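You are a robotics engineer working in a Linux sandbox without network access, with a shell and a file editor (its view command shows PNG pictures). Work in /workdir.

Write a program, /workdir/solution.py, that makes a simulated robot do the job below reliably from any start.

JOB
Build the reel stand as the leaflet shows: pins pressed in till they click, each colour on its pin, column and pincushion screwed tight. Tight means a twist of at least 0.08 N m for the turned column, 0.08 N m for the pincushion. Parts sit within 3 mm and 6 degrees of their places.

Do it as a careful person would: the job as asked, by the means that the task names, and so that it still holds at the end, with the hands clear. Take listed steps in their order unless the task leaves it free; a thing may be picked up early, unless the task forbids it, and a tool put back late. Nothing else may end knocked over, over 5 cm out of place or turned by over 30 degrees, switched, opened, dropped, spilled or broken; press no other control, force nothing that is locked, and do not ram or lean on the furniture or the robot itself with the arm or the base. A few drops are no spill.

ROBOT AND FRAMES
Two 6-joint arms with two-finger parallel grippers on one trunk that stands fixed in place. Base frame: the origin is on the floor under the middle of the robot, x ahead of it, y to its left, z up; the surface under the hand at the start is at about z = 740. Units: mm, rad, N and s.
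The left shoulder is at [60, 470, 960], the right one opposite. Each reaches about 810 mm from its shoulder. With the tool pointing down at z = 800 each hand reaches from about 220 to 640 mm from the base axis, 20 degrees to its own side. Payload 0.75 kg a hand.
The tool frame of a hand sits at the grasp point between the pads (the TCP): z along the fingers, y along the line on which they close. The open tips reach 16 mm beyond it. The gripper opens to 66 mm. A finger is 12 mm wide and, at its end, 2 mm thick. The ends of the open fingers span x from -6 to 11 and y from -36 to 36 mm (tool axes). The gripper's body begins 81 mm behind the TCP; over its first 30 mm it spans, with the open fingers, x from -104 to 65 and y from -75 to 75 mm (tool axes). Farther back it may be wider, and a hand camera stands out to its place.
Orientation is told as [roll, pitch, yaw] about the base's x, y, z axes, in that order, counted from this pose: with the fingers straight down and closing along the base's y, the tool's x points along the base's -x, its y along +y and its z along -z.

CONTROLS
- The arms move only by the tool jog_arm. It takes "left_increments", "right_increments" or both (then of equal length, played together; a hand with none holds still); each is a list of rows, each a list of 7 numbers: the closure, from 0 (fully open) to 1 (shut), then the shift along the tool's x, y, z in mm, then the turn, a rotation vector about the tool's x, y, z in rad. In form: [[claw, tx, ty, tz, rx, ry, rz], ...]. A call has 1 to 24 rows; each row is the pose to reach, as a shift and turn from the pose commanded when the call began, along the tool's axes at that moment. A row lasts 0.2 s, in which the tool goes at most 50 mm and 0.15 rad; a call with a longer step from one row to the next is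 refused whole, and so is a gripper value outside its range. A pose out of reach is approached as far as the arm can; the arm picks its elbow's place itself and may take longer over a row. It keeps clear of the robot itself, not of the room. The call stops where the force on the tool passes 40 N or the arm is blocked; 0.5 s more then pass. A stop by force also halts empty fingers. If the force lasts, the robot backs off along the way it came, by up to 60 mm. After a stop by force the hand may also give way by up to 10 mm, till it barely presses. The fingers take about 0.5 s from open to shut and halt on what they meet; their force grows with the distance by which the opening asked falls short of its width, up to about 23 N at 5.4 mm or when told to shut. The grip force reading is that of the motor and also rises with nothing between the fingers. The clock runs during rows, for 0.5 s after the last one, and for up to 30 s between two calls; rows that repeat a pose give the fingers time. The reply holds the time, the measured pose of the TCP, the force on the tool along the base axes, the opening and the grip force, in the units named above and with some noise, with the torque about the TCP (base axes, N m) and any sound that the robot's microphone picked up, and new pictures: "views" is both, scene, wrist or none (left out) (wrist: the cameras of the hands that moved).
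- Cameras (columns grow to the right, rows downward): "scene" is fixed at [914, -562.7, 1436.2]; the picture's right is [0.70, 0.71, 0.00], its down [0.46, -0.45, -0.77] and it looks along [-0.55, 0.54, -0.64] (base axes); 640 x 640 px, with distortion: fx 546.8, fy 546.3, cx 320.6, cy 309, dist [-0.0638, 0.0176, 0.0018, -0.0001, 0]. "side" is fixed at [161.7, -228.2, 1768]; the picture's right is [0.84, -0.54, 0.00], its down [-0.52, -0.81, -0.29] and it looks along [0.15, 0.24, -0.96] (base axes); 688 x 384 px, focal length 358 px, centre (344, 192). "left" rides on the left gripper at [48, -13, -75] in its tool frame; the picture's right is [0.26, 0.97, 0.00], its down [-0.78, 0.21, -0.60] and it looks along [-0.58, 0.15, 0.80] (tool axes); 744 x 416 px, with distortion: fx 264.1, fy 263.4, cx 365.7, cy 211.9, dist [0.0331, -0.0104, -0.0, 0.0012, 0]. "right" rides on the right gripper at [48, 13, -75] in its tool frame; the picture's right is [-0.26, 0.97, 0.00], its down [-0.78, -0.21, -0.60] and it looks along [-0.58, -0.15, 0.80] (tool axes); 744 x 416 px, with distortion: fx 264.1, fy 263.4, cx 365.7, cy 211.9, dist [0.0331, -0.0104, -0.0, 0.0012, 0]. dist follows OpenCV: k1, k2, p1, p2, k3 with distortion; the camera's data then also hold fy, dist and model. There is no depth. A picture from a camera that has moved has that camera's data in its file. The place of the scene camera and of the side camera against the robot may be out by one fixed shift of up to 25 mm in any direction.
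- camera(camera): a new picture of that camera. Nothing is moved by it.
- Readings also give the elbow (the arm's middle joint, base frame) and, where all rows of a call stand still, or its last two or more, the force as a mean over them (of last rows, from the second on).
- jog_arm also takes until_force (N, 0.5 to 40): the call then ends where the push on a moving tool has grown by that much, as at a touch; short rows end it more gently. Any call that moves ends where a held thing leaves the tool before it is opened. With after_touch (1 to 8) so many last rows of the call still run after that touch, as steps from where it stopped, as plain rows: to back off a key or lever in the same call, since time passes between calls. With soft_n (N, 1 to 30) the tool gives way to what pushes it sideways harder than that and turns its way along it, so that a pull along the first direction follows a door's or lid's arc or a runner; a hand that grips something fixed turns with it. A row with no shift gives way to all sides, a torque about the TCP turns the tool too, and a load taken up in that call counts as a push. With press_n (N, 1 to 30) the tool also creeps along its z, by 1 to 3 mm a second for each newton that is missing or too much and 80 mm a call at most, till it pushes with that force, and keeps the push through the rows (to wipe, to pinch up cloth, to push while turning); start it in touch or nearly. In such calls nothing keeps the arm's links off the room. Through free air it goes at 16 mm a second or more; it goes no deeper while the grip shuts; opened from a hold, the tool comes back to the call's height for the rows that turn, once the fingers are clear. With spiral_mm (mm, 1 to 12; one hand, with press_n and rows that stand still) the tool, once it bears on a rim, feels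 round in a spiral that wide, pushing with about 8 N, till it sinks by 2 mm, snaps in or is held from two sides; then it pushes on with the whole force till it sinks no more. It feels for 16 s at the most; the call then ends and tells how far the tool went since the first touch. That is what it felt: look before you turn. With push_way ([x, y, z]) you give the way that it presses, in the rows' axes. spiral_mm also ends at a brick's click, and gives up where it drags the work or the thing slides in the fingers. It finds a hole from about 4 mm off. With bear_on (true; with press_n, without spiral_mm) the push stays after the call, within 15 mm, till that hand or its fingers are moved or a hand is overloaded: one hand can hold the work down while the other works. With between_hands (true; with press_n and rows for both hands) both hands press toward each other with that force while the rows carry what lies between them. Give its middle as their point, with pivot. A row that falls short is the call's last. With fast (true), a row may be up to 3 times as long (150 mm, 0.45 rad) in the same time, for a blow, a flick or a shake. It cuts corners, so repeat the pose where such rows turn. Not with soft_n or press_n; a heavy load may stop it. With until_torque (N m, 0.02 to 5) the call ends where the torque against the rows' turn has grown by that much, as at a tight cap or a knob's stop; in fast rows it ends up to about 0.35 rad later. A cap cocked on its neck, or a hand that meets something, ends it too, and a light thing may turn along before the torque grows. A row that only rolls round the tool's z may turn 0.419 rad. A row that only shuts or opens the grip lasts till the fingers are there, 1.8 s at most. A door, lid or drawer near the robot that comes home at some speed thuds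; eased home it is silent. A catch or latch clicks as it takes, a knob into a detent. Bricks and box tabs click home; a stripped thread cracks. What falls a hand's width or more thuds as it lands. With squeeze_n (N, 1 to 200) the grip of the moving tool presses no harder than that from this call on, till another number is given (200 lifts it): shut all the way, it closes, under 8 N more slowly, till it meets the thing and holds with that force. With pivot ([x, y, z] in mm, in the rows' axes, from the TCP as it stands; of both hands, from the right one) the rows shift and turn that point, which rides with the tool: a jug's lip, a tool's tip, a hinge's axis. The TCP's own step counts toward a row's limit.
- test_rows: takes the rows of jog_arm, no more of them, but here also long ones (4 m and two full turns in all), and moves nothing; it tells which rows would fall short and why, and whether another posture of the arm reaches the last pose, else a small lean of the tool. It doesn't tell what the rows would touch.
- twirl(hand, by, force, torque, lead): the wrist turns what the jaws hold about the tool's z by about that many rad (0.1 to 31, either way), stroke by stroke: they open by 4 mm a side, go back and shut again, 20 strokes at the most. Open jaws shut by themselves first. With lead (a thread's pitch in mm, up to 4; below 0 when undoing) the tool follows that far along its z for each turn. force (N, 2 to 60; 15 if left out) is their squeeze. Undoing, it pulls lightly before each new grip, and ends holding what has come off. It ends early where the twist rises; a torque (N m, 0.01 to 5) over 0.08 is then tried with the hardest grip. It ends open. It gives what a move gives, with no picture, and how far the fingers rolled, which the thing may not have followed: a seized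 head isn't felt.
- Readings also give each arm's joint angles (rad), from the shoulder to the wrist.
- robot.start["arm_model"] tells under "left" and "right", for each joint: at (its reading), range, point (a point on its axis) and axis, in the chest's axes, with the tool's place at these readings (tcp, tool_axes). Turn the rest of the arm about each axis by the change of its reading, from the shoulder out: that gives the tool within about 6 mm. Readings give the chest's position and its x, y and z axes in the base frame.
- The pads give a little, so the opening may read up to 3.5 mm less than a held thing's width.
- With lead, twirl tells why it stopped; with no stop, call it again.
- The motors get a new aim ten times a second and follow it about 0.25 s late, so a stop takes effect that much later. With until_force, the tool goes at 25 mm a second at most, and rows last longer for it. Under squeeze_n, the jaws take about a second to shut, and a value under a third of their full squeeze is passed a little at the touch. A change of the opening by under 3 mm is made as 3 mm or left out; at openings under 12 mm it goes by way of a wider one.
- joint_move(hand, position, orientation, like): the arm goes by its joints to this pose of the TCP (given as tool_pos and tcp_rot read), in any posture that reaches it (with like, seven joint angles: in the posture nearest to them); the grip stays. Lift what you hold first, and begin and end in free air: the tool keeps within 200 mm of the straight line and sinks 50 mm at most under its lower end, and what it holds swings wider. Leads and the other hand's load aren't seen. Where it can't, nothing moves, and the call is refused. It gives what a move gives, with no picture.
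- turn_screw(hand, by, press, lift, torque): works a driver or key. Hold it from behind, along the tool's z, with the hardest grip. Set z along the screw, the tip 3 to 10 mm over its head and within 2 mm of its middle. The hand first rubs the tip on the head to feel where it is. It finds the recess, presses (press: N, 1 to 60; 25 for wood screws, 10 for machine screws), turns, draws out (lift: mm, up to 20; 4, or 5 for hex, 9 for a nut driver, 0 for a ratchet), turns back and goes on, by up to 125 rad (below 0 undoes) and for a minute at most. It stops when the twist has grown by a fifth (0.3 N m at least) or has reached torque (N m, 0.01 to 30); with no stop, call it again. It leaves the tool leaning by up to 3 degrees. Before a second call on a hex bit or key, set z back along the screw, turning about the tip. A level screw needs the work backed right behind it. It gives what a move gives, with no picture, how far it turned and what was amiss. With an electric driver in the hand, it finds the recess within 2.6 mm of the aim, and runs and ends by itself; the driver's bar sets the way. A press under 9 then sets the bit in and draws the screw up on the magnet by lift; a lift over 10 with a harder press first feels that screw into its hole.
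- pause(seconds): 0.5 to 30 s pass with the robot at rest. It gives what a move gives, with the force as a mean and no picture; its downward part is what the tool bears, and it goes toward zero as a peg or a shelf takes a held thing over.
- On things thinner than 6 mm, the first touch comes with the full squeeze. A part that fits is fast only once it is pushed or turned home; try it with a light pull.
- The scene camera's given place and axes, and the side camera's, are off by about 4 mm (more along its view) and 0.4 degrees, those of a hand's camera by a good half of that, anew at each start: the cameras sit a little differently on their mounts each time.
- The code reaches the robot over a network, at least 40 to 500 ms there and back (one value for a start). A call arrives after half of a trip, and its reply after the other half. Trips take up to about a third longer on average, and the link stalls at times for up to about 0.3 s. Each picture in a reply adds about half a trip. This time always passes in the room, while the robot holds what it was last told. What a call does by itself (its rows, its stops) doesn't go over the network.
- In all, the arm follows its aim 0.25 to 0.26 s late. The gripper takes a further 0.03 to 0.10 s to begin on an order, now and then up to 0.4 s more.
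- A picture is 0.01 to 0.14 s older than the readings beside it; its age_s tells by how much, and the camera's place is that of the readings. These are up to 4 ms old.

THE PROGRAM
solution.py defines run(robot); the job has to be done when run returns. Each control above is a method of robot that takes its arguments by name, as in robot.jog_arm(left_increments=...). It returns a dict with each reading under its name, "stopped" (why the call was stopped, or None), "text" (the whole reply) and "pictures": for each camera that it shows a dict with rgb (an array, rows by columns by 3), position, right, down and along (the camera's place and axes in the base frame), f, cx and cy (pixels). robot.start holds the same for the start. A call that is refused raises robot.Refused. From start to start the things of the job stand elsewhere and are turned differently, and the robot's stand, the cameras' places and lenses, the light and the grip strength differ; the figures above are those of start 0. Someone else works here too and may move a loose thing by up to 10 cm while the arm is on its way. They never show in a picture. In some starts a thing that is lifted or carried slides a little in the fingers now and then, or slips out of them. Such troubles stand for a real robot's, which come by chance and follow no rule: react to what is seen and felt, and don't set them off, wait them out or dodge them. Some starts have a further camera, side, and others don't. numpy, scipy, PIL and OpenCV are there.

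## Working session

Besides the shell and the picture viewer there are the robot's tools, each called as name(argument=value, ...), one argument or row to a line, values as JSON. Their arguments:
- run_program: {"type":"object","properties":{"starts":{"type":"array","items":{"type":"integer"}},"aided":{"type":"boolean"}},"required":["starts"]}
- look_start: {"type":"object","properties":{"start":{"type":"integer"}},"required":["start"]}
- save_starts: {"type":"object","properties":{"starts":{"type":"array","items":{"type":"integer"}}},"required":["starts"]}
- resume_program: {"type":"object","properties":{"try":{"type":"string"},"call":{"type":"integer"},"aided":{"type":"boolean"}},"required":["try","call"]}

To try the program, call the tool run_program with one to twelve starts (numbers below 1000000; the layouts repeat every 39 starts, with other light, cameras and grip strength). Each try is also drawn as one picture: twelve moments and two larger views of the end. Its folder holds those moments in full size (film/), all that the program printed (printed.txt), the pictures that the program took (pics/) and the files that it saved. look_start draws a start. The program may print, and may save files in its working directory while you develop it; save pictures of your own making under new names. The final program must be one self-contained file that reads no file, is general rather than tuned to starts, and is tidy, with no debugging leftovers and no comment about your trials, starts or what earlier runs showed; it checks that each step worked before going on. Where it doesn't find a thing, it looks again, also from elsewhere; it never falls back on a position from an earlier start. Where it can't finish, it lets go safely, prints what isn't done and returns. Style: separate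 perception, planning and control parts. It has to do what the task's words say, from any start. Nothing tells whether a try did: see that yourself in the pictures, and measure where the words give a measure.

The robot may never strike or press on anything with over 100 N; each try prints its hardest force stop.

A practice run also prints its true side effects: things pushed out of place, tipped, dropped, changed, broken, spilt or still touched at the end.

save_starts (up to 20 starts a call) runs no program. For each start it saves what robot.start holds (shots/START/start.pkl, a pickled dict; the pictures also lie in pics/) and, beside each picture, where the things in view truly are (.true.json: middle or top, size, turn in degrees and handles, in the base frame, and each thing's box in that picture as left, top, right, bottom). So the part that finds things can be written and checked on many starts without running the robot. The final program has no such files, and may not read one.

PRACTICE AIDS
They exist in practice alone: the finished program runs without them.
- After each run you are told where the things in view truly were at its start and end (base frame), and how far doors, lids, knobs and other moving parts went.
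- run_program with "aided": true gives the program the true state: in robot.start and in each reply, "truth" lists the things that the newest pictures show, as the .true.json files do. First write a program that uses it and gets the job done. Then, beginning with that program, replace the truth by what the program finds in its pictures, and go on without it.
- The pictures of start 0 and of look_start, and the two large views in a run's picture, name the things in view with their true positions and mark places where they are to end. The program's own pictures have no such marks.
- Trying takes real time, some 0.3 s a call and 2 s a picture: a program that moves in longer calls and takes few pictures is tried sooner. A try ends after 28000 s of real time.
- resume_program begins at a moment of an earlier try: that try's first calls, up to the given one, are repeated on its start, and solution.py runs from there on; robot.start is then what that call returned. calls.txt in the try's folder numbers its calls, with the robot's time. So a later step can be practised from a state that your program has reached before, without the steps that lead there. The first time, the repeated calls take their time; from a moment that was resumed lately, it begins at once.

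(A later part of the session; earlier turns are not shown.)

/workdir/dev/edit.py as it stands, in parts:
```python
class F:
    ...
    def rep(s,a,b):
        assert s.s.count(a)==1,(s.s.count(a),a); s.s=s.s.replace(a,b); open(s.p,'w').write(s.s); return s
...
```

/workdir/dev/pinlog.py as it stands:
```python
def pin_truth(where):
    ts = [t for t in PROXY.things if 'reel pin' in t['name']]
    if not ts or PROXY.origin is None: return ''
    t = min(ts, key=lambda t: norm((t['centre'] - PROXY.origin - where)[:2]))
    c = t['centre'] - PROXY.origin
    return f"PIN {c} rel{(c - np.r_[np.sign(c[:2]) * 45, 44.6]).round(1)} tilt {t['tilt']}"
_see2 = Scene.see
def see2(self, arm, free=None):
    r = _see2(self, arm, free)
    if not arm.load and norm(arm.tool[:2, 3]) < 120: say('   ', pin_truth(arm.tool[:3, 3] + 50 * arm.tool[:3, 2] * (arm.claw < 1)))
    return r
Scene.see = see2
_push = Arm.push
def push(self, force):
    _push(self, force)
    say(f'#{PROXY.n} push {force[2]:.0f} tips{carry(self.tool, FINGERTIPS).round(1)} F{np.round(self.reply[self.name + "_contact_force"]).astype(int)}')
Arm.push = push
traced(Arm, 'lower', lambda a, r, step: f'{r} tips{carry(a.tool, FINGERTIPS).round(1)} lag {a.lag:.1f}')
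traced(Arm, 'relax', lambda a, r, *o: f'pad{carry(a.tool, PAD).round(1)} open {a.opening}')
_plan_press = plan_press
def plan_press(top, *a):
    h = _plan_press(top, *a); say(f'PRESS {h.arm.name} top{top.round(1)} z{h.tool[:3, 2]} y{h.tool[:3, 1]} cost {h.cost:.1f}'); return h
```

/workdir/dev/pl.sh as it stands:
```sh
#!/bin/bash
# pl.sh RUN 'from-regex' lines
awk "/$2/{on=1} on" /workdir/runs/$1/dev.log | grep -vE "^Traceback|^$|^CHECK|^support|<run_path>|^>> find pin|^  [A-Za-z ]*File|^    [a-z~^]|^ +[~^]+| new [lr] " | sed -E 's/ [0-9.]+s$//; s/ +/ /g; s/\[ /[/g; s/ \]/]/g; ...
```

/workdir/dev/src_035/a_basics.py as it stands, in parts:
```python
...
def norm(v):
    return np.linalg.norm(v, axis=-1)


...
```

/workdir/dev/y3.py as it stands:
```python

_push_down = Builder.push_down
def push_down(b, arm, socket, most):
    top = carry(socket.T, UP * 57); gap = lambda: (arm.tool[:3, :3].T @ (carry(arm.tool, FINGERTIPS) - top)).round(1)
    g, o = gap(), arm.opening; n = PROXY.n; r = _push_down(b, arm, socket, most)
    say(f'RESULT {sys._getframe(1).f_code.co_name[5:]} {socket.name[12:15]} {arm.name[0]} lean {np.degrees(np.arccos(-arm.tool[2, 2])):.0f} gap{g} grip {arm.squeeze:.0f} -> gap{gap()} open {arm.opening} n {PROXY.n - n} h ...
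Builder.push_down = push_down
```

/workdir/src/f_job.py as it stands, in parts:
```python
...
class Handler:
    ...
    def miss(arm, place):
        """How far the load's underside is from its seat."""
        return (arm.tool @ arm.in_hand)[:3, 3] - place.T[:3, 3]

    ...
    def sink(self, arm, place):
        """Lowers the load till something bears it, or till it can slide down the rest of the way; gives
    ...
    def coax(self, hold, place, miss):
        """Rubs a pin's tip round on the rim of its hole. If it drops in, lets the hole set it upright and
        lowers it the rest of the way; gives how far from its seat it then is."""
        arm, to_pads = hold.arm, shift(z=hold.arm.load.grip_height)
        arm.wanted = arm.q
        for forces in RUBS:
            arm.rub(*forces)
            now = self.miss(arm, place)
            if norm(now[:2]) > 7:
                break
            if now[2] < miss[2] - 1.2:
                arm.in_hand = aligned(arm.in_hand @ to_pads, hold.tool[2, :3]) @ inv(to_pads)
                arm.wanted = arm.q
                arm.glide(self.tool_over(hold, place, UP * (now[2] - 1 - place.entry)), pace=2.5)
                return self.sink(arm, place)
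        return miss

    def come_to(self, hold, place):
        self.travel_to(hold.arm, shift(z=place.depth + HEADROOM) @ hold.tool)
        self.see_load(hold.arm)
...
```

```bash
cd /workdir; dev/pl.sh 038_start318 "pin for the blue" 110 | grep -vE "^>> lower|^#[0-9]+ t[0-9]+ (sink|pick|close_in)" | cut -c1-200
```

```text
========== pin for the blue reel t36 cpu27
>> plan pin 1 cost 4.7 left pitch 20 to [-43.89 45.76 16.08]
>> plan pin 2 cost 4.7 left pitch 20 to [-43.89 45.76 16.08]
>> plan pin 3 cost 4.6 left pitch 20 to [-43.89 45.76 16.08]
>> plan pin 4 cost 4.7 left pitch 20 to [-43.89 45.76 16.08]
>> plan pin 3 cost 4.6 left pitch 20 to [-43.89 45.76 16.08]
#14 t66 travel r err[1.1 0.8 1.] F[2 1 0] open65.9
#15 t71 travel l err[-2.1 0.7 -2.2] F[-3 2 1] open20.2
#15 see l q0.85 n333 tool[-0.3 0.1 0.3] base[0.1 -0.3]
#16 t74 approach l err[-0.9 2.2 -1.9] F[-4 4 1] open20.2
#16 see l q0.72 n213 tool[0.2 0.1 -0.2] base[-0.1 -0.]
#17 t76 approach l err[-0.3 0.9 -0.7] F[-4 4 1] open20.2
#17 see l q0.73 n220 tool[-0.1 0. -0.] base[-0.1 0.1]
#18 see l q0.82 n333 tool[0.1 -0. -0.1] base[0.2 0.2]
#20 see l q0.85 n419 tool[-0.4 -0.1 -0.] base[0.1 -0.2] | held err[-0.7 0.1 1.2] tilt 0/0 yaw -0/-90
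track_pin touched True d[0. 0. 0.] 0.0 err[-0.7 0.1 1.2] tilt 0/0 yaw -0/-90
>> plan_put cost 0.3 pitch 20 arc 0
#21 t85 travel l err[-3.3 0.7 -2.4] F[-4 5 0] open4.6
#21 see l q0.78 n506 tool[-0.2 0.1 0.] base[0.4 -1.2] | held err[-0.3 0.7 0.9] tilt 1/1 yaw -0/-90
track_pin touched False d[0. 0. 0.] 0.0 err[-0.3 0.7 0.9] tilt 1/1 yaw -0/-90
#22 t87 approach l err[-0.8 1.5 -1.7] F[-1 2 1] open4.6
#22 see l q0.73 n491 tool[-0.1 0.1 -0.2] base[0.6 -1.6] | held err[-0.6 0.4 1.3] tilt 0/0 yaw 0/-90
track_pin touched False d[0. 0. 0.] 0.0 err[-0.6 0.4 1.3] tilt 0/0 yaw 0/-90
#23 t89 approach l err[-0.3 0.2 -0.3] F[-1 2 1] open4.6
>> line_up miss[-0.41 0.16 11.29] offset[0. 0.]
>> sink pin 3 miss[-0.41 0.16 11.21] entry 8.6
#25 rub (6, 2, 2) moved [-4.4 -2. -0.1]
#26 rub (6, 1.5, 3.5) moved [13.1 13.2 -4.3]
>> coax from [-0.41 0.16 11.21] to [-0.41 0.16 11.21]
#27 t100 put l err[-0.3 0.8 -1.2] F[0 1 -2] open4.6
#27 see l q0.77 n496 tool[0.1 0. -0.3] base[0.2 -0.6] | held err[-0.8 -0.2 0.6] tilt 1/2 yaw 0/-90
track_pin touched True d[0. 0. 0.] 0.0 err[-0.8 -0.2 0.6] tilt 1/2 yaw 0/-90
#28 t102 approach l err[1.5 -0.6 0.8] F[1 -2 1] open4.6
#28 see l q0.73 n509 tool[-0.1 -0.1 0.1] base[0.3 -1.6] | held err[-1. 0.2 1.] tilt 0/0 yaw -0/-90
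track_pin touched False d[0. 0. 0.] 0.0 err[-1. 0.2 1.] tilt 0/0 yaw -0/-90
#29 t104 approach l err[0.4 2.5 -0.8] F[-3 5 2] open4.6
#30 t106 approach l err[1.6 -0.1 1.6] F[2 -1 1] open4.6
#31 t108 approach l err[0.3 -0.6 0.7] F[1 0 1] open4.6
>> line_up miss[0.95 -0.99 12.31] offset[0.61 -0.28]
>> sink pin 3 miss[1.58 -2.3 10.63] entry 8.6
#34 rub (6, 2, 2) moved [-0.9 1.3 0.1]
#35 rub (6, 1.5, 3.5) moved [-12.5 -7.6 -4.3]
>> coax from [1.58 -2.3 10.63] to [1.58 -2.3 10.63]
#36 t121 put l err[-0.8 1. -3.3] F[0 -1 -1] open4.6
#36 see l q0.85 n518 tool[0.1 0.1 0.2] base[0.3 -1.1] | held err[-0.9 0.4 0.] tilt 0/1 yaw -1/-91
track_pin touched True d[0. 0. 0.] 0.0 err[-0.9 0.4 0.] tilt 0/1 yaw -1/-91
#37 t124 approach l err[-0.1 0.6 -1.5] F[-1 3 0] open4.6
#37 see l q0.69 n496 tool[-0. -0.1 -0.2] base[0.3 -1.3] | held err[-0.1 -0. -0.6] tilt 0/1 yaw -0/-90
track_pin touched False d[-0. -0. 1.2] 0.0 err[-0.1 -0. 0.6] tilt 0/1 yaw -0/-90
#38 t126 approach l err[0.4 -0.9 1.3] F[-2 2 2] open4.6
#39 t128 approach l err[-1. 0.7 -2.3] F[-3 7 0] open4.6
#40 t130 approach l err[1.1 -1.8 1.6] F[2 -1 2] open4.6
#41 t132 approach l err[-1. 1.1 -1.4] F[-2 4 1] open4.6
>> line_up miss[-1.08 1.99 10.23] offset[0.02 0.72]
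>> sink pin 3 miss[-0.44 0.8 2.34] entry 8.6
>> relax pad[-44.7 42.5 43.1] open 19.7
#47 t141 withdraw l err[0.4 -0.9 2.6] F[5 -6 -1] open19.7
>> plan pin 3 cost 2.1 right pitch 5 to [45.58 -46. 16.11]
#48 t148 travel l err[0.5 -0.2 3.] F[3 0 0] open19.7
#49 t152 travel r err[-0.8 -1.8 -2.7] F[-3 -5 0] open20.2
#49 see r q0.76 n530 tool[-0.1 -0.2 0.3] base[0.2 -0.3]
 rel[-1. -1. 1.4] tilt 0
#50 t155 approach r err[-0.4 0.3 0.2] F[-2 -3 1] open20.2
#50 see r q0.77 n577 tool[0. -0. -0.2] base[0.3 -0.3]
 rel[-1. -1. 1.4] tilt 0
#51 see r q0.76 n461 tool[0.1 -0.1 0.] base[0.3 -0.4]
 rel[-1. -1. 1.4] tilt 0
#53 see r q0.79 n423 tool[-0.2 0.1 -0.2] base[0.1 -0.5] | held err[0.5 -0.2 -2.] tilt 1/1 yaw -0/-90
track_pin touched True d[0. 0. 0.] 0.0 err[0.5 -0.2 -2.] tilt 1/1 yaw -0/-90
>> plan_put cost 0.1 pitch 5 arc 0
#54 t163 travel r err[0.2 -0.7 -0.5] F[-1 0 1] open4.6
#54 see r q0.81 n347 tool[0.1 0.1 0.1] base[-0.4 -0.1] | held err[0.6 0.2 -1.3] tilt 0/2 yaw -30/-119
track_pin touched False d[0. 0. 0.] 0.0 err[0.6 0.2 -1.3] tilt 0/2 yaw -30/-119
#55 t165 approach r err[-0.7 -0.2 -2.] F[-3 -1 1] open4.6
#55 see r q0.72 n274 tool[-0.1 0.2 0.4] base[-0.4 -0.1] | held err[0.9 0. -1.4] tilt 0/2 yaw -30/-119
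track_pin touched False d[0. -0. -1.2] 0.0 err[0.9 0. -2.6] tilt 0/2 yaw -30/-119
#56 t167 approach r err[-0.7 0.1 1.5] F[1 0 1] open4.6
#57 t169 approach r err[0.3 0.3 1.1] F[0 1 1] open4.6
#58 t171 approach r err[0.9 -0.3 0.9] F[0 2 1] open4.6
>> line_up miss[0.81 -0.15 12.52] offset[0. 0.]
>> sink pin 3 miss[0.13 -0.15 -1.29] entry 8.6
>> relax pad[44.6 -45.3 40.8] open 19.7
#65 t182 withdraw r err[0.5 -0.1 -0.] F[4 3 -2] open19.7
#65 see r q0.75 n403 tool[-0.3 -0. -0.3] base[-0.5 -0.1]
 rel[0. 0. 1.4] tilt 0
#65 see r q0.75 n404 tool[-0.1 -0. -0.] base[-0.5 -0.1]
 rel[0. 0. 1.4] tilt 0
PRESS right top[44.6 -44.9 73.] z[0.08 0.04 -1.] y[-0.5 0.87 0.] cost 0.2
#66 t185 travel r err[-1.7 -0.8 -2.4] F[-5 -4 0] open19.7
#66 see r q0.76 n415 tool[0.1 0.3 -0.4] base[-0.5 -0.2]
 rel[0. 0. 1.4] tilt 0
#67 t187 approach r err[0.2 0.7 0.5] F[-2 -2 1] open19.7
#67 see r q0.69 n379 tool[0.1 0. 0.3] base[-0.5 -0.2]
 rel[0. 0. 1.4] tilt 0
```

```bash
cd /workdir; dev/pl.sh 038_start198 "PRESS" 75 | cut -c1-200; grep -h -E "coax|rub \(" runs/038_start32*/dev.log | sed -E 's/ +/ /g' | grep -v " t[0-9]* coax"
```

```text
PRESS right top[44.8 -44.9 73.] z[0.08 0.04 -1.] y[-0.5 0.87 0.] cost 0.2
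#51 t155 travel r err[-0.8 0.2 -3.3] F[3 1 0] open19.6
#51 see r q0.78 n418 tool[-0.2 0.2 0.2] base[-0. 0.1]
 rel[0. 0. 1.4] tilt 0
#52 t158 approach r err[-1.4 -0.5 -2.6] F[-6 -4 0] open19.6
#52 see r q0.70 n352 tool[-0. 0.3 0.2] base[-0.1 0.2]
 rel[0. 0. 1.4] tilt 0
#53 t160 approach r err[0.9 0.9 1.8] F[-1 -1 2] open19.6
#53 see r q0.71 n392 tool[0.2 -0.3 -0.2] base[-0.1 0.3]
 rel[0. 0. 1.4] tilt 0
#54 t162 approach r err[-1.2 -0.5 -0.7] F[-7 -4 0] open19.6
#54 see r q0.70 n359 tool[0. 0.1 0.4] base[-0.2 0.2]
 rel[0. 0. 1.4] tilt 0
#56 push -10 tips[46.2 -43.7 60.2] F[4 3 10]
#57 push -13 tips[45.5 -44.8 60.] F[0 0 11]
RESULT in_grip blu r lean 5 gap[-0.4 0.2 12.4] grip 20 -> gap[0.5 -0.3 13.] open 4.8 n 2 held True click False
>> relax pad[45.9 -45.2 66.9] open 19.9
#59 t170 push_in_grip r err[-0.7 -0.7 -2.6] F[0 0 -3] open19.9
PRESS right top[44.8 -44.9 73.] z[0.06 0.06 -1.] y[0.7 0.7 0.09] cost 0.2
#60 t174 travel r err[-0.3 0.1 -0.8] F[4 3 -1] open1.7
#60 see r q0.72 n295 tool[-0.5 -0. -0.6] base[-0. 0.]
 rel[0. 0. 1.4] tilt 0
#61 t176 approach r err[-0.8 0.6 0.2] F[2 0 3] open1.7
#62 t178 approach r err[-1.6 -0.1 -1.8] F[-3 -1 2] open1.7
#63 t180 approach r err[-0.5 -0.4 -1.5] F[-3 -2 0] open1.7
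>> lower False tips[45.9 -44.5 73.8] lag -0.3
>> lower True tips[47.3 -43.6 73.9] lag 2.8
#66 t185 approach r err[0.9 0.5 1.3] F[1 1 1] open1.7
#67 t187 approach r err[0.7 0.2 -0.3] F[-1 1 1] open1.7
>> lower False tips[46.4 -44.8 74.7] lag 0.7
>> lower False tips[46.8 -44.1 73.7] lag 2.7
>> lower True tips[48.2 -43.3 73.6] lag 5.6
#71 t194 approach r err[1.2 0.5 1.1] F[0 0 2] open1.7
#72 push -10 tips[43.8 -46.7 73.7] F[-3 -1 5]
RESULT on_top blu r lean 4 gap[-0.5 1.7 -5.] grip 1 -> gap[-0.4 -2.1 -0.9] open 1.7 n 1 held False click False
>> relax pad[45.3 -47.8 79.7] open 19.9
#74 t199 push_on_top r err[-1. -1.4 -3.7] F[0 0 -2] open19.9
PRINT pin for the blue reel: the pin did not click
========== pin for the blue reel t199 cpu37
>> relax pad[44.9 -47.1 91.3] open 19.9
#76 t203 retreat r err[-1. -1. -3.1] F[0 1 -3] open19.9
PRESS right top[45.1 -44.9 73.] z[0.08 0.04 -1.] y[-0.5 0.87 0.] cost 0.2
#78 t208 travel r err[0.1 -0.3 -2.5] F[-7 -5 0] open19.9
#78 see r q0.76 n443 tool[1.4 1. 2.4] base[-0.1 0.1]
 rel[0. 0. 1.4] tilt 0
#79 t210 approach r err[-1.1 -0. -2.2] F[-6 -6 0] open19.9
#79 see r q0.71 n346 tool[-1.8 -0.7 -1.8] base[-0. 0.2]
 rel[0. 0. 1.4] tilt 0
#80 t213 approach r err[1.1 1.1 0.7] F[1 1 0] open19.9
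#80 see r q0.72 n387 tool[-0.2 -0.1 -0.6] base[-0.2 0.2]
 rel[0. 0. 1.4] tilt 0
#81 t215 approach r err[0.4 -0.3 0.3] F[-2 0 0] open19.9
#81 see r q0.71 n370 tool[-0.4 -0.4 0.] base[-0.1 0.3]
 rel[0. 0. 1.4] tilt 0
#83 push -10 tips[43.7 -46.4 60.5] F[-5 -3 8]
#84 push -13 tips[41.5 -47.4 57.8] F[-4 -2 8]
RESULT in_grip blu r lean 4 gap[0.9 -1. 11.9] grip 20 -> gap[5.4 -0.6 14.8] open 4.8 n 2 held True click False
>> relax pad[41.7 -47.1 64.1] open 19.9
#86 t223 push_in_grip r err[-1.5 -1.2 -2.2] F[0 0 -2] open19.9
PRESS right top[44.9 -44.7 73.] z[0.08 0.04 -1.] y[-0.86 -0.5 -0.09] cost 0.2
#87 t228 travel r err[0.7 -1. -0.9] F[5 3 0] open1.7
#87 see r q0.65 n416 tool[-0.3 1.4 0.] base[-0.1 1.]
 rel[0. 0. 1.4] tilt 0
#88 t230 approach r err[-0.2 1. 0.8] F[0 1 2] open1.7
#89 t232 approach r err[0.3 0.4 -0.4] F[2 1 1] open1.7
>> lower False tips[45.7 -43.3 73.8] lag -0.2
>> lower True tips[46.4 -43.1 74.] lag 3.0
#92 push -10 tips[46.6 -43.1 73.7] F[0 1 11]
#93 push -13 tips[45.9 -43.5 73.5] F[1 1 14]
#94 jog_arm !!! None snap
#94 push -16 tips[45.2 -43.9 72.7] F[2 3 15]
RESULT on_top blu r lean 5 gap[-0. -1.6 -0.8] grip 0 -> gap[0.2 -0.1 0.3] open 1.4 n 3 held True click True
>> relax pad[44.7 -43.1 79.2] open 19.6
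#96 t243 push_on_top r err[-0.9 -0.5 -0.7] F[-2 -1 -1] open19.6
========== pin for the green reel t243 cpu38
#73 rub (6, 2, 2) moved [-3.2 2.8 -5.5]
>> coax from [ 0.97 -1.34 8.87] to [-0.14 -0.09 0.9 ] 0.0s
#84 rub (6, 2, 2) moved [-1. 0.5 -0.1]
#85 rub (6, 1.5, 3.5) moved [-1.2 2.3 -6.3]
>> coax from [ 1.11 -2.21 9.76] to [ 0.13 -0.5 0.67] 0.0s
#125 rub (6, 2, 2) moved [-2.2 3.2 -7.6]
>> coax from [-0.04 -0.97 8.26] to [-0.56 0.74 -0.1 ] 0.0s
#35 rub (6, 2, 2) moved [-1.7 2.6 -5.2]
>> coax from [-0.06 -0.67 9.76] to [-0.33 0.59 1.23] 0.0s
#56 rub (6, 2, 2) moved [-1.7 -1.4 -4.3]
>> coax from [0.58 0.69 9.86] to [-0.16 -0.16 1.26] 0.0s
#116 rub (6, 2, 2) moved [-0.5 -0.2 -0.2]
#117 rub (6, 1.5, 3.5) moved [-1.4 3.3 -4. ]
>> coax from [ 1.18 -2.02 10.11] to [ 0.01 -0.05 0.99] 0.0s
```

```bash
cd /workdir; python - <<'P'
exec(open('dev/edit.py').read())
f=F('f_job.py')
f.rep("""            if norm(now[:2]) > 7:
                break
            if now[2] < miss[2] - 1.2:
""","""            if now[2] < miss[2] - 1.2 and norm(now[:2]) < 7:
""")
f.rep("""                return self.sink(arm, place)
        return miss
""","""                return self.sink(arm, place)
            if norm(now[:2]) > 3.5:
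                break
        return miss
""")
P
sed -n '/def coax/,/def come_to/p' src/f_job.py; cp -r src dev/src_039; ./build.sh dev/hook.py dev/pinlog.py dev/y3.py
```

```text
    def coax(self, hold, place, miss):
        """Rubs a pin's tip round on the rim of its hole. If it drops in, lets the hole set it upright and
        lowers it the rest of the way; gives how far from its seat it then is."""
        arm, to_pads = hold.arm, shift(z=hold.arm.load.grip_height)
        arm.wanted = arm.q
        for forces in RUBS:
            arm.rub(*forces)
            now = self.miss(arm, place)
            if now[2] < miss[2] - 1.2 and norm(now[:2]) < 7:
                arm.in_hand = aligned(arm.in_hand @ to_pads, hold.tool[2, :3]) @ inv(to_pads)
                arm.wanted = arm.q
                arm.glide(self.tool_over(hold, place, UP * (now[2] - 1 - place.entry)), pace=2.5)
                return self.sink(arm, place)
            if norm(now[:2]) > 3.5:
                break
        return miss

    def come_to(self, hold, place):
2601 solution.py
```

run_program(
  starts=[334,335,336,337,338,339,340,341,342,343,344,345],
)

```text
start 334: the program ran to its end; ended at 1452 s after 570 calls; force stops 0; side effects: none; picture: runs/039_start334/film.png
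truly, at the start (base frame, mm): large reel middle [372.0, 262.0, 767.0], turned -73.0 degrees; large reel middle [431.0, 215.0, 767.0], turned 169.0 degrees; large reel middle [271.0, 268.0, 764.0], turned -49.0 degrees; large reel middle [368.0, 203.0, 767.0], turned 163.0 degrees; small reel middle [397.0, -292.0, 760.0], turned -9.0 degrees; small reel middle [428.0, -209.0, 760.0], turned -31.0 degrees; small reel middle [504.0, 138.0, 760.0], turned -80.0 degrees; upper tier middle [546.0, -237.0, 765.0], turned -70.0 degrees; silver thimble middle [316.0, -160.0, 757.0], turned -83.0 degrees; reel pin middle [543.0, 325.0, 774.0], turned -90.0 degrees; reel pin middle [543.0, 270.0, 774.0], turned -90.0 degrees; reel pin middle [543.0, 215.0, 774.0], turned -90.0 degrees; reel pin middle [543.0, 160.0, 774.0], turned -90.0 degrees; turned column middle [548.0, -130.0, 807.0], turned -90.0 degrees; pincushion middle [348.0, -18.0, 766.0], turned -164.0 degrees; stand parts board middle [448.0, 10.0, 749.0], turned -90.0 degrees
truly, at the end (base frame, mm): large reel middle [448.0, 55.0, 793.0], turned -59.0 degrees; large reel middle [448.0, -34.0, 793.0], turned -161.0 degrees; large reel middle [538.0, -35.0, 793.0], turned 51.0 degrees; large reel middle [537.0, 55.0, 793.0], turned -142.0 degrees; small reel middle [468.0, 36.0, 858.0], turned -117.0 degrees; small reel middle [467.0, -15.0, 858.0], turned -68.0 degrees; small reel middle [520.0, -16.0, 858.0], turned -27.0 degrees; upper tier middle [493.0, 10.0, 857.0], turned -91.0 degrees; silver thimble middle [520.0, 35.0, 855.0], turned -55.0 degrees; reel pin middle [448.0, 56.0, 791.0], turned -120.0 degrees; reel pin middle [538.0, 55.0, 790.0], turned -90.0 degrees; turned column middle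 [493.0, 10.0, 824.0], turned -76.0 degrees; pincushion middle [493.0, 10.0, 896.0], turned 85.0 degrees; teal stitched napkin middle [636.0, 602.0, 741.0], its own corners [[768.0, 480.0, 741.0], [759.0, 724.0, 742.0], [513.0, 718.0, 741.0], [521.0, 474.0, 743.0]], 100% lying open
The reel stand is built.

start 335: the program ran to its end; ended at 1582 s after 605 calls; force stops 0; side effects: none; picture: runs/039_start335/film.png
truly, at the start (base frame, mm): large reel middle [449.0, 231.0, 767.0], turned -90.0 degrees; large reel middle [278.0, 210.0, 765.0], turned -138.0 degrees; large reel middle [481.0, 175.0, 767.0], turned -52.0 degrees; large reel middle [313.0, 337.0, 767.0], turned -29.0 degrees; small reel middle [326.0, -257.0, 760.0], turned -32.0 degrees; small reel middle [485.0, -400.0, 760.0], turned -70.0 degrees; small reel middle [352.0, -99.0, 760.0], turned 110.0 degrees; upper tier middle [328.0, -429.0, 764.0], turned 141.0 degrees; silver thimble middle [427.0, -198.0, 757.0], turned 180.0 degrees; reel pin middle [543.0, 275.0, 774.0], turned -90.0 degrees; reel pin middle [543.0, 220.0, 774.0], turned -90.0 degrees; reel pin middle [543.0, 165.0, 774.0], turned -90.0 degrees; reel pin middle [543.0, 110.0, 774.0], turned -90.0 degrees; turned column middle [548.0, -180.0, 807.0], turned -90.0 degrees; pincushion middle [378.0, 122.0, 766.0], turned -75.0 degrees; stand parts board middle [448.0, -40.0, 749.0], turned -90.0 degrees
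truly, at the end (base frame, mm): large reel middle [448.0, 6.0, 793.0], turned -60.0 degrees; large reel middle [449.0, -84.0, 793.0], turned -20.0 degrees; large reel middle [538.0, -85.0, 793.0], turned -81.0 degrees; large reel middle [539.0, 6.0, 793.0], turned 65.0 degrees; small reel middle [469.0, -12.0, 858.0], turned 27.0 degrees; small reel middle [468.0, -64.0, 858.0], turned 5.0 degrees; small reel middle [520.0, -64.0, 858.0], turned 111.0 degrees; upper tier middle [494.0, -38.0, 857.0], turned -91.0 degrees; silver thimble middle [520.0, -12.0, 855.0], turned -89.0 degrees; reel pin middle [539.0, -84.0, 791.0], turned -134.0 degrees; reel pin middle [449.0, 6.0, 790.0], turned -106.0 degrees; reel pin middle [449.0, -84.0, 791.0], turned -60.0 degrees; reel pin middle [539.0, 6.0, 791.0], turned -50.0 degrees; turned column middle [494.0, -39.0, 824.0], turned -46.0 degrees; pincushion middle [494.0, -39.0, 896.0], turned -158.0 degrees; teal stitched napkin middle [636.0, 552.0, 741.0], its own corners [[768.0, 431.0, 741.0], [759.0, 675.0, 742.0], [512.0, 668.0, 741.0], [521.0, 425.0, 743.0]], 100% lying open
The reel stand is built.

start 336: the program ran to its end; ended at 1687 s after 572 calls; force stops 0; side effects: none; picture: runs/039_start336/film.png
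truly, at the start (base frame, mm): large reel middle [294.0, 121.0, 767.0], turned -119.0 degrees; large reel middle [474.0, 103.0, 767.0], turned 4.0 degrees; large reel middle [271.0, -22.0, 764.0], turned 73.0 degrees; large reel middle [395.0, 319.0, 767.0], turned 54.0 degrees; small reel middle [332.0, -380.0, 760.0], turned 168.0 degrees; small reel middle [623.0, -232.0, 754.0], turned 113.0 degrees; small reel middle [483.0, 60.0, 760.0], turned 94.0 degrees; upper tier middle [450.0, -398.0, 765.0], turned 165.0 degrees; silver thimble middle [407.0, -219.0, 757.0], turned 29.0 degrees; reel pin middle [543.0, 275.0, 774.0], turned -90.0 degrees; reel pin middle [543.0, 220.0, 774.0], turned -90.0 degrees; reel pin middle [543.0, 165.0, 774.0], turned -90.0 degrees; reel pin middle [543.0, 110.0, 774.0], turned -90.0 degrees; turned column middle [548.0, -180.0, 807.0], turned -90.0 degrees; pincushion middle [390.0, 109.0, 766.0], turned -132.0 degrees; stand parts board middle [448.0, -40.0, 749.0], turned -90.0 degrees
truly, at the end (base frame, mm): large reel middle [448.0, 5.0, 793.0], turned -174.0 degrees; large reel middle [447.0, -85.0, 793.0], turned 33.0 degrees; large reel middle [538.0, -85.0, 793.0], turned -66.0 degrees; large reel middle [537.0, 5.0, 793.0], turned -67.0 degrees; small reel middle [467.0, -14.0, 858.0], turned -134.0 degrees; small reel middle [467.0, -65.0, 858.0], turned 127.0 degrees; small reel middle [518.0, -66.0, 858.0], turned 167.0 degrees; upper tier middle [493.0, -40.0, 857.0], turned -90.0 degrees; silver thimble middle [519.0, -14.0, 855.0], turned -31.0 degrees; reel pin middle [447.0, -85.0, 791.0], turned 180.0 degrees; reel pin middle [537.0, 5.0, 791.0], turned -146.0 degrees; turned column middle [492.0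, -40.0, 824.0], turned -46.0 degrees; pincushion middle [492.0, -40.0, 896.0], turned 132.0 degrees; teal stitched napkin middle [636.0, 552.0, 741.0], its own corners [[768.0, 431.0, 741.0], [759.0, 675.0, 742.0], [512.0, 668.0, 741.0], [521.0, 425.0, 743.0]], 100% lying open
blue reel: the blue reel is nowhere to be seen
pink reel: the pink reel is not where it was
The reel stand is built.

start 337: the program ran to its end; ended at 1706 s after 643 calls; force stops 0; side effects: none; picture: runs/039_start337/film.png
truly, at the start (base frame, mm): large reel middle [354.0, 283.0, 767.0], turned 155.0 degrees; large reel middle [463.0, 279.0, 767.0], turned -151.0 degrees; large reel middle [479.0, 114.0, 767.0], turned -95.0 degrees; large reel middle [540.0, 256.0, 767.0], turned 123.0 degrees; small reel middle [368.0, -374.0, 760.0], turned -136.0 degrees; small reel middle [361.0, -290.0, 760.0], turned 163.0 degrees; small reel middle [525.0, -229.0, 760.0], turned -85.0 degrees; upper tier middle [525.0, -361.0, 765.0], turned 123.0 degrees; silver thimble middle [377.0, -74.0, 757.0], turned -41.0 degrees; reel pin middle [593.0, 225.0, 774.0], turned -90.0 degrees; reel pin middle [593.0, 170.0, 774.0], turned -90.0 degrees; reel pin middle [593.0, 115.0, 774.0], turned -90.0 degrees; reel pin middle [593.0, 60.0, 774.0], turned -90.0 degrees; turned column middle [598.0, -230.0, 807.0], turned -90.0 degrees; pincushion middle [407.0, 71.0, 766.0], turned 71.0 degrees; stand parts board middle [498.0, -90.0, 749.0], turned -90.0 degrees
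truly, at the end (base frame, mm): large reel middle [497.0, -45.0, 793.0], turned 51.0 degrees; large reel middle [497.0, -136.0, 793.0], turned 174.0 degrees; large reel middle [587.0, -135.0, 793.0], turned -109.0 degrees; large reel middle [587.0, -45.0, 793.0], turned 22.0 degrees; small reel middle [517.0, -65.0, 858.0], turned 110.0 degrees; small reel middle [515.0, -116.0, 858.0], turned 86.0 degrees; small reel middle [566.0, -118.0, 858.0], turned -158.0 degrees; upper tier middle [542.0, -91.0, 857.0], turned -92.0 degrees; silver thimble middle [568.0, -66.0, 855.0], turned 19.0 degrees; reel pin middle [497.0, -46.0, 790.0], turned -105.0 degrees; turned column middle [542.0, -91.0, 824.0], turned -29.0 degrees; pincushion middle [542.0, -91.0, 896.0], turned -21.0 degrees
blue reel: the blue reel is not where it was
The reel stand is built.

start 338: the program ran to its end; ended at 1661 s after 654 calls; force stops 0; side effects: none; picture: runs/039_start338/film.png
truly, at the start (base frame, mm): large reel middle [388.0, 237.0, 767.0], turned -90.0 degrees; large reel middle [374.0, 5.0, 767.0], turned -22.0 degrees; large reel middle [342.0, 137.0, 767.0], turned 38.0 degrees; large reel middle [455.0, 279.0, 767.0], turned -33.0 degrees; small reel middle [466.0, -490.0, 751.0], turned -173.0 degrees; small reel middle [485.0, -313.0, 760.0], turned -117.0 degrees; small reel middle [427.0, -143.0, 760.0], turned 93.0 degrees; upper tier middle [396.0, -349.0, 765.0], turned -169.0 degrees; silver thimble middle [348.0, -149.0, 757.0], turned -171.0 degrees; reel pin middle [593.0, 225.0, 774.0], turned -90.0 degrees; reel pin middle [593.0, 170.0, 774.0], turned -90.0 degrees; reel pin middle [593.0, 115.0, 774.0], turned -90.0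 degrees; reel pin middle [593.0, 60.0, 774.0], turned -90.0 degrees; turned column middle [598.0, -230.0, 807.0], turned -90.0 degrees; pincushion middle [420.0, -83.0, 766.0], turned -111.0 degrees; stand parts board middle [498.0, -90.0, 749.0], turned -90.0 degrees
truly, at the end (base frame, mm): large reel middle [498.0, -46.0, 793.0], turned 0.0 degrees; large reel middle [497.0, -136.0, 793.0], turned -38.0 degrees; large reel middle [588.0, -136.0, 793.0], turned 24.0 degrees; large reel middle [588.0, -46.0, 793.0], turned 41.0 degrees; small reel middle [518.0, -65.0, 858.0], turned -163.0 degrees; small reel middle [517.0, -116.0, 858.0], turned -131.0 degrees; small reel middle [569.0, -117.0, 858.0], turned 79.0 degrees; upper tier middle [543.0, -91.0, 857.0], turned -90.0 degrees; silver thimble middle [569.0, -65.0, 855.0], turned 96.0 degrees; reel pin middle [498.0, -46.0, 791.0], turned -56.0 degrees; reel pin middle [497.0, -136.0, 791.0], turned -77.0 degrees; reel pin middle [588.0, -46.0, 791.0], turned -156.0 degrees; turned column middle [542.0, -91.0, 824.0], turned -61.0 degrees; pincushion middle [542.0, -91.0, 896.0], turned -141.0 degrees
The reel stand is built.

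start 339: the program ran to its end; ended at 1352 s after 510 calls; force stops 0; side effects: none; picture: runs/039_start339/film.png
truly, at the start (base frame, mm): large reel middle [315.0, 13.0, 767.0], turned -23.0 degrees; large reel middle [501.0, 181.0, 767.0], turned 156.0 degrees; large reel middle [458.0, 69.0, 767.0], turned -167.0 degrees; large reel middle [359.0, 130.0, 767.0], turned 25.0 degrees; small reel middle [296.0, -488.0, 760.0], turned 176.0 degrees; small reel middle [382.0, -439.0, 760.0], turned -77.0 degrees; small reel middle [414.0, -306.0, 760.0], turned 155.0 degrees; upper tier middle [498.0, -511.0, 765.0], turned -112.0 degrees; silver thimble middle [483.0, -73.0, 757.0], turned -136.0 degrees; reel pin middle [543.0, 125.0, 774.0], turned -90.0 degrees; reel pin middle [543.0, 70.0, 774.0], turned -90.0 degrees; reel pin middle [543.0, 15.0, 774.0], turned -90.0 degrees; reel pin middle [543.0, -40.0, 774.0], turned -90.0 degrees; turned column middle [548.0, -330.0, 807.0], turned -90.0 degrees; pincushion middle [375.0, -191.0, 766.0], turned -148.0 degrees; stand parts board middle [448.0, -190.0, 749.0], turned -90.0 degrees
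truly, at the end (base frame, mm): large reel middle [447.0, -146.0, 793.0], turned -38.0 degrees; large reel middle [447.0, -237.0, 793.0], turned 111.0 degrees; large reel middle [536.0, -237.0, 793.0], turned -168.0 degrees; large reel middle [537.0, -146.0, 793.0], turned -5.0 degrees; small reel middle [467.0, -165.0, 858.0], turned -94.0 degrees; small reel middle [466.0, -217.0, 858.0], turned -172.0 degrees; small reel middle [518.0, -217.0, 858.0], turned 160.0 degrees; upper tier middle [492.0, -191.0, 857.0], turned -91.0 degrees; silver thimble middle [518.0, -166.0, 855.0], turned -151.0 degrees; reel pin middle [447.0, -146.0, 791.0], turned -48.0 degrees; reel pin middle [447.0, -236.0, 791.0], turned 135.0 degrees; reel pin middle [537.0, -147.0, 791.0], turned -164.0 degrees; turned column middle [492.0, -191.0, 824.0], turned 60.0 degrees; pincushion middle [492.0, -191.0, 896.0], turned 49.0 degrees; stand parts board middle [448.0, -191.0, 749.0], turned -90.0 degrees; stand foot middle [492.0, -191.0, 760.0], turned -90.0 degrees
The reel stand is built.

start 340: the program ran to its end; ended at 1518 s after 536 calls; force stops 0; side effects: none; picture: runs/039_start340/film.png
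truly, at the start (base frame, mm): large reel middle [288.0, 300.0, 765.0], turned 130.0 degrees; large reel middle [403.0, 85.0, 767.0], turned 134.0 degrees; large reel middle [503.0, 181.0, 767.0], turned 131.0 degrees; large reel middle [310.0, 114.0, 767.0], turned 97.0 degrees; small reel middle [357.0, -431.0, 760.0], turned 140.0 degrees; small reel middle [302.0, -420.0, 760.0], turned 13.0 degrees; small reel middle [265.0, -279.0, 751.0], turned 81.0 degrees; upper tier middle [481.0, -355.0, 765.0], turned -113.0 degrees; silver thimble middle [482.0, -205.0, 757.0], turned -170.0 degrees; reel pin middle [543.0, 225.0, 774.0], turned -90.0 degrees; reel pin middle [543.0, 170.0, 774.0], turned -90.0 degrees; reel pin middle [543.0, 115.0, 774.0], turned -90.0 degrees; reel pin middle [543.0, 60.0, 774.0], turned -90.0 degrees; turned column middle [548.0, -230.0, 807.0], turned -90.0 degrees; pincushion middle [348.0, -78.0, 766.0], turned 44.0 degrees; stand parts board middle [448.0, -90.0, 749.0], turned -90.0 degrees
truly, at the end (base frame, mm): large reel middle [448.0, -45.0, 793.0], turned -21.0 degrees; large reel middle [447.0, -135.0, 793.0], turned 141.0 degrees; large reel middle [537.0, -135.0, 793.0], turned 68.0 degrees; large reel middle [538.0, -46.0, 793.0], turned 67.0 degrees; small reel middle [468.0, -64.0, 858.0], turned -26.0 degrees; small reel middle [466.0, -115.0, 858.0], turned -92.0 degrees; small reel middle [517.0, -118.0, 858.0], turned -93.0 degrees; upper tier middle [493.0, -91.0, 857.0], turned -93.0 degrees; silver thimble middle [520.0, -66.0, 855.0], turned 79.0 degrees; reel pin middle [447.0, -136.0, 791.0], turned -46.0 degrees; reel pin middle [447.0, -46.0, 791.0], turned -136.0 degrees; reel pin middle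 [537.0, -136.0, 791.0], turned -134.0 degrees; reel pin middle [537.0, -46.0, 790.0], turned -146.0 degrees; turned column middle [492.0, -91.0, 824.0], turned 32.0 degrees; pincushion middle [492.0, -91.0, 896.0], turned 12.0 degrees; teal stitched napkin middle [636.0, 502.0, 741.0], its own corners [[768.0, 381.0, 741.0], [759.0, 625.0, 742.0], [512.0, 618.0, 741.0], [521.0, 375.0, 743.0]], 100% lying open
thimble: the thimble is not where it was
The reel stand is built.

start 341: the program ran to its end; ended at 1634 s after 581 calls; force stops 0; side effects: none; picture: runs/039_start341/film.png
truly, at the start (base frame, mm): large reel middle [343.0, 182.0, 767.0], turned 89.0 degrees; large reel middle [440.0, 311.0, 767.0], turned 150.0 degrees; large reel middle [379.0, 315.0, 767.0], turned -105.0 degrees; large reel middle [331.0, -57.0, 767.0], turned 119.0 degrees; small reel middle [320.0, -403.0, 760.0], turned -76.0 degrees; small reel middle [396.0, -357.0, 760.0], turned -172.0 degrees; small reel middle [400.0, -186.0, 760.0], turned -159.0 degrees; upper tier middle [505.0, -379.0, 765.0], turned -77.0 degrees; silver thimble middle [299.0, 59.0, 757.0], turned 110.0 degrees; reel pin middle [543.0, 275.0, 774.0], turned -90.0 degrees; reel pin middle [543.0, 220.0, 774.0], turned -90.0 degrees; reel pin middle [543.0, 165.0, 774.0], turned -90.0 degrees; reel pin middle [543.0, 110.0, 774.0], turned -90.0 degrees; turned column middle [548.0, -180.0, 807.0], turned -90.0 degrees; pincushion middle [453.0, 99.0, 766.0], turned -141.0 degrees; stand parts board middle [448.0, -40.0, 749.0], turned -90.0 degrees
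truly, at the end (base frame, mm): large reel middle [448.0, 5.0, 793.0], turned 22.0 degrees; large reel middle [448.0, -85.0, 793.0], turned 14.0 degrees; large reel middle [538.0, -85.0, 793.0], turned -151.0 degrees; large reel middle [537.0, 5.0, 793.0], turned -174.0 degrees; small reel middle [467.0, -14.0, 858.0], turned -119.0 degrees; small reel middle [468.0, -66.0, 858.0], turned 127.0 degrees; small reel middle [519.0, -66.0, 858.0], turned 173.0 degrees; upper tier middle [493.0, -40.0, 857.0], turned -89.0 degrees; silver thimble middle [519.0, -13.0, 855.0], turned 51.0 degrees; reel pin middle [537.0, -85.0, 791.0], turned -147.0 degrees; turned column middle [493.0, -40.0, 824.0], turned -46.0 degrees; pincushion middle [493.0, -40.0, 896.0], turned -149.0 degrees; teal stitched napkin middle [636.0, 552.0, 741.0], its own corners [[768.0, 431.0, 741.0], [759.0, 675.0, 742.0], [512.0, 668.0, 741.0], [521.0, 425.0, 743.0]], 100% lying open
The reel stand is built.

start 342: the program ran to its end; ended at 1778 s after 606 calls; force stops 0; side effects: none; picture: runs/039_start342/film.png
truly, at the start (base frame, mm): large reel middle [326.0, -82.0, 764.0], turned -102.0 degrees; large reel middle [497.0, 89.0, 767.0], turned 75.0 degrees; large reel middle [324.0, 118.0, 764.0], turned -150.0 degrees; large reel middle [439.0, 278.0, 767.0], turned -26.0 degrees; small reel middle [585.0, -450.0, 760.0], turned -8.0 degrees; small reel middle [463.0, -422.0, 760.0], turned 79.0 degrees; small reel middle [466.0, -253.0, 760.0], turned -30.0 degrees; upper tier middle [603.0, -342.0, 765.0], turned 3.0 degrees; silver thimble middle [518.0, -208.0, 757.0], turned 123.0 degrees; reel pin middle [593.0, 225.0, 774.0], turned -90.0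 degrees; reel pin middle [593.0, 170.0, 774.0], turned -90.0 degrees; reel pin middle [593.0, 115.0, 774.0], turned -90.0 degrees; reel pin middle [593.0, 60.0, 774.0], turned -90.0 degrees; turned column middle [598.0, -230.0, 807.0], turned -90.0 degrees; pincushion middle [474.0, 25.0, 766.0], turned 12.0 degrees; stand parts board middle [498.0, -90.0, 749.0], turned -90.0 degrees
truly, at the end (base frame, mm): large reel middle [497.0, -44.0, 793.0], turned 113.0 degrees; large reel middle [497.0, -135.0, 793.0], turned 39.0 degrees; large reel middle [588.0, -135.0, 793.0], turned 110.0 degrees; small reel middle [517.0, -63.0, 858.0], turned -52.0 degrees; small reel middle [517.0, -115.0, 858.0], turned 68.0 degrees; small reel middle [568.0, -115.0, 858.0], turned -111.0 degrees; upper tier middle [543.0, -90.0, 857.0], turned -90.0 degrees; silver thimble middle [569.0, -63.0, 855.0], turned 93.0 degrees; reel pin middle [497.0, -45.0, 791.0], turned -69.0 degrees; reel pin middle [497.0, -135.0, 791.0], turned -147.0 degrees; turned column middle [542.0, -90.0, 824.0], turned -15.0 degrees; pincushion middle [542.0, -90.0, 896.0], turned -37.0 degrees
The reel stand is built.

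start 343: the program ran to its end; ended at 981 s after 375 calls; force stops 0; side effects: none; picture: runs/039_start343/film.png
truly, at the start (base frame, mm): large reel middle [426.0, 90.0, 767.0], turned 13.0 degrees; large reel middle [509.0, 193.0, 767.0], turned 47.0 degrees; large reel middle [345.0, 204.0, 767.0], turned -142.0 degrees; large reel middle [415.0, 243.0, 767.0], turned 4.0 degrees; small reel middle [492.0, -458.0, 760.0], turned 169.0 degrees; small reel middle [326.0, -372.0, 754.0], turned -76.0 degrees; small reel middle [342.0, 15.0, 760.0], turned -23.0 degrees; upper tier middle [637.0, -347.0, 765.0], turned -42.0 degrees; silver thimble middle [533.0, -228.0, 757.0], turned -175.0 degrees; reel pin middle [593.0, 225.0, 774.0], turned -90.0 degrees; reel pin middle [593.0, 170.0, 774.0], turned -90.0 degrees; reel pin middle [593.0, 115.0, 774.0], turned -90.0 degrees; reel pin middle [593.0, 60.0, 774.0], turned -90.0 degrees; turned column middle [598.0, -230.0, 807.0], turned -90.0 degrees; pincushion middle [396.0, -97.0, 766.0], turned -10.0 degrees; stand parts board middle [498.0, -90.0, 749.0], turned -90.0 degrees
truly, at the end (base frame, mm): large reel middle [426.0, 90.0, 767.0], turned 13.0 degrees; large reel middle [509.0, 193.0, 767.0], turned 47.0 degrees; large reel middle [588.0, -136.0, 793.0], turned 143.0 degrees; large reel middle [588.0, -46.0, 793.0], turned 94.0 degrees; small reel middle [492.0, -458.0, 760.0], turned 169.0 degrees; small reel middle [326.0, -372.0, 754.0], turned -76.0 degrees; small reel middle [342.0, 15.0, 760.0], turned -23.0 degrees; upper tier middle [637.0, -347.0, 765.0], turned -42.0 degrees; silver thimble middle [533.0, -228.0, 757.0], turned -175.0 degrees;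 reel pin middle [497.0, -46.0, 791.0], turned -178.0 degrees; reel pin middle [497.0, -136.0, 791.0], turned 164.0 degrees; reel pin middle [587.0, -46.0, 792.0], turned -122.0 degrees; reel pin middle [587.0, -136.0, 790.0], turned -134.0 degrees; turned column middle [542.0, -91.0, 824.0], turned -30.0 degrees; pincushion middle [396.0, -97.0, 766.0], turned -10.0 degrees
pin for the green reel: no hand can press there
pin for the green reel: no hand can press there
pin for the green reel: no hand can press there
pin for the green reel: no hand can press there
pin for the green reel: no hand can press there
pin for the green reel: no hand can press there
pin for the green reel: no hand can press there
Not done: pin for the green reel, yellow reel, red reel, check of the large reels, upper tier, turn of the bare tier, orange reel, purple reel, pink reel, thimble, check of the loaded tier, turn of the loaded tier, pincushion, check of the whole

start 344: the program ran to its end; ended at 1541 s after 562 calls; force stops 0; side effects: none; picture: runs/039_start344/film.png
truly, at the start (base frame, mm): large reel middle [308.0, -11.0, 767.0], turned -52.0 degrees; large reel middle [449.0, 284.0, 767.0], turned 20.0 degrees; large reel middle [271.0, 76.0, 764.0], turned -101.0 degrees; large reel middle [321.0, 240.0, 767.0], turned 81.0 degrees; small reel middle [430.0, -349.0, 760.0], turned -88.0 degrees; small reel middle [410.0, -391.0, 760.0], turned 120.0 degrees; small reel middle [294.0, -242.0, 760.0], turned 35.0 degrees; upper tier middle [614.0, -374.0, 764.0], turned 170.0 degrees; silver thimble middle [331.0, -93.0, 757.0], turned 47.0 degrees; reel pin middle [543.0, 225.0, 774.0], turned -90.0 degrees; reel pin middle [543.0, 170.0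, 774.0], turned -90.0 degrees; reel pin middle [543.0, 115.0, 774.0], turned -90.0 degrees; reel pin middle [543.0, 60.0, 774.0], turned -90.0 degrees; turned column middle [548.0, -230.0, 807.0], turned -90.0 degrees; pincushion middle [432.0, 51.0, 766.0], turned -35.0 degrees; stand parts board middle [448.0, -90.0, 749.0], turned -90.0 degrees
truly, at the end (base frame, mm): large reel middle [449.0, -45.0, 793.0], turned -69.0 degrees; large reel middle [448.0, -135.0, 793.0], turned 96.0 degrees; large reel middle [537.0, -135.0, 793.0], turned 124.0 degrees; large reel middle [538.0, -45.0, 793.0], turned 158.0 degrees; small reel middle [467.0, -64.0, 858.0], turned -178.0 degrees; small reel middle [467.0, -116.0, 858.0], turned 151.0 degrees; small reel middle [519.0, -116.0, 858.0], turned 127.0 degrees; upper tier middle [493.0, -90.0, 857.0], turned -90.0 degrees; silver thimble middle [519.0, -64.0, 855.0], turned -13.0 degrees; reel pin middle [448.0, -135.0, 790.0], turned -91.0 degrees; reel pin middle [538.0, -135.0, 791.0], turned -132.0 degrees; reel pin middle [538.0, -45.0, 790.0], turned -53.0 degrees; turned column middle [493.0, -90.0, 824.0], turned 45.0 degrees; pincushion middle [493.0, -90.0, 896.0], turned -103.0 degrees; teal stitched napkin middle [636.0, 502.0, 741.0], its own corners [[768.0, 380.0, 741.0], [759.0, 624.0, 742.0], [513.0, 618.0, 741.0], [521.0, 374.0, 743.0]], 100% lying open; stand parts board middle [448.0, -90.0, 749.0], turned -90.0 degrees
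The reel stand is built.

start 345: the program ran to its end; ended at 867 s after 353 calls; force stops 0; side effects: none; picture: runs/039_start345/film.png
truly, at the start (base frame, mm): large reel middle [328.0, 43.0, 765.0], turned 31.0 degrees; large reel middle [518.0, 268.0, 767.0], turned -160.0 degrees; large reel middle [416.0, -185.0, 767.0], turned 5.0 degrees; large reel middle [532.0, 197.0, 767.0], turned 148.0 degrees; small reel middle [493.0, -463.0, 760.0], turned 116.0 degrees; small reel middle [465.0, -362.0, 760.0], turned 39.0 degrees; small reel middle [501.0, -210.0, 760.0], turned -150.0 degrees; upper tier middle [618.0, -360.0, 765.0], turned -4.0 degrees; silver thimble middle [377.0, -27.0, 757.0], turned -180.0 degrees; reel pin middle [593.0, 225.0, 774.0], turned -90.0 degrees; reel pin middle [593.0, 170.0, 774.0], turned -90.0 degrees; reel pin middle [593.0, 115.0, 774.0], turned -90.0 degrees; reel pin middle [593.0, 60.0, 774.0], turned -90.0 degrees; turned column middle [598.0, -230.0, 807.0], turned -90.0 degrees; pincushion middle [426.0, 54.0, 766.0], turned 108.0 degrees; stand parts board middle [498.0, -90.0, 749.0], turned -90.0 degrees
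truly, at the end (base frame, mm): large reel middle [328.0, 43.0, 765.0], turned 31.0 degrees; large reel middle [518.0, 268.0, 767.0], turned -160.0 degrees; large reel middle [587.0, -136.0, 793.0], turned -53.0 degrees; large reel middle [587.0, -46.0, 793.0], turned 28.0 degrees; small reel middle [493.0, -463.0, 760.0], turned 116.0 degrees; small reel middle [465.0, -362.0, 760.0], turned 39.0 degrees; small reel middle [501.0, -210.0, 760.0], turned -150.0 degrees; upper tier middle [618.0, -360.0, 765.0], turned -4.0 degrees; silver thimble middle [377.0, -27.0, 757.0], turned -180.0 degrees; reel pin middle [497.0, -46.0, 791.0], turned -55.0 degrees; reel pin middle [497.0, -136.0, 791.0], turned -64.0 degrees; reel pin middle [587.0, -136.0, 791.0], turned 178.0 degrees; reel pin middle [587.0, -46.0, 790.0], turned -147.0 degrees; turned column middle [542.0, -91.0, 824.0], turned -15.0 degrees; pincushion middle [426.0, 54.0, 766.0], turned 108.0 degrees
pin for the green reel: no hand can press there
pin for the green reel: no hand can press there
pin for the green reel: no hand can press there
pin for the green reel: no hand can press there
pin for the green reel: no hand can press there
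pin for the green reel: no hand can press there
pin for the green reel: no hand can press there
Not done: pin for the green reel, yellow reel, red reel, check of the large reels, upper tier, turn of the bare tier, orange reel, purple reel, pink reel, thimble, check of the loaded tier, turn of the loaded tier, pincushion, check of the whole
```

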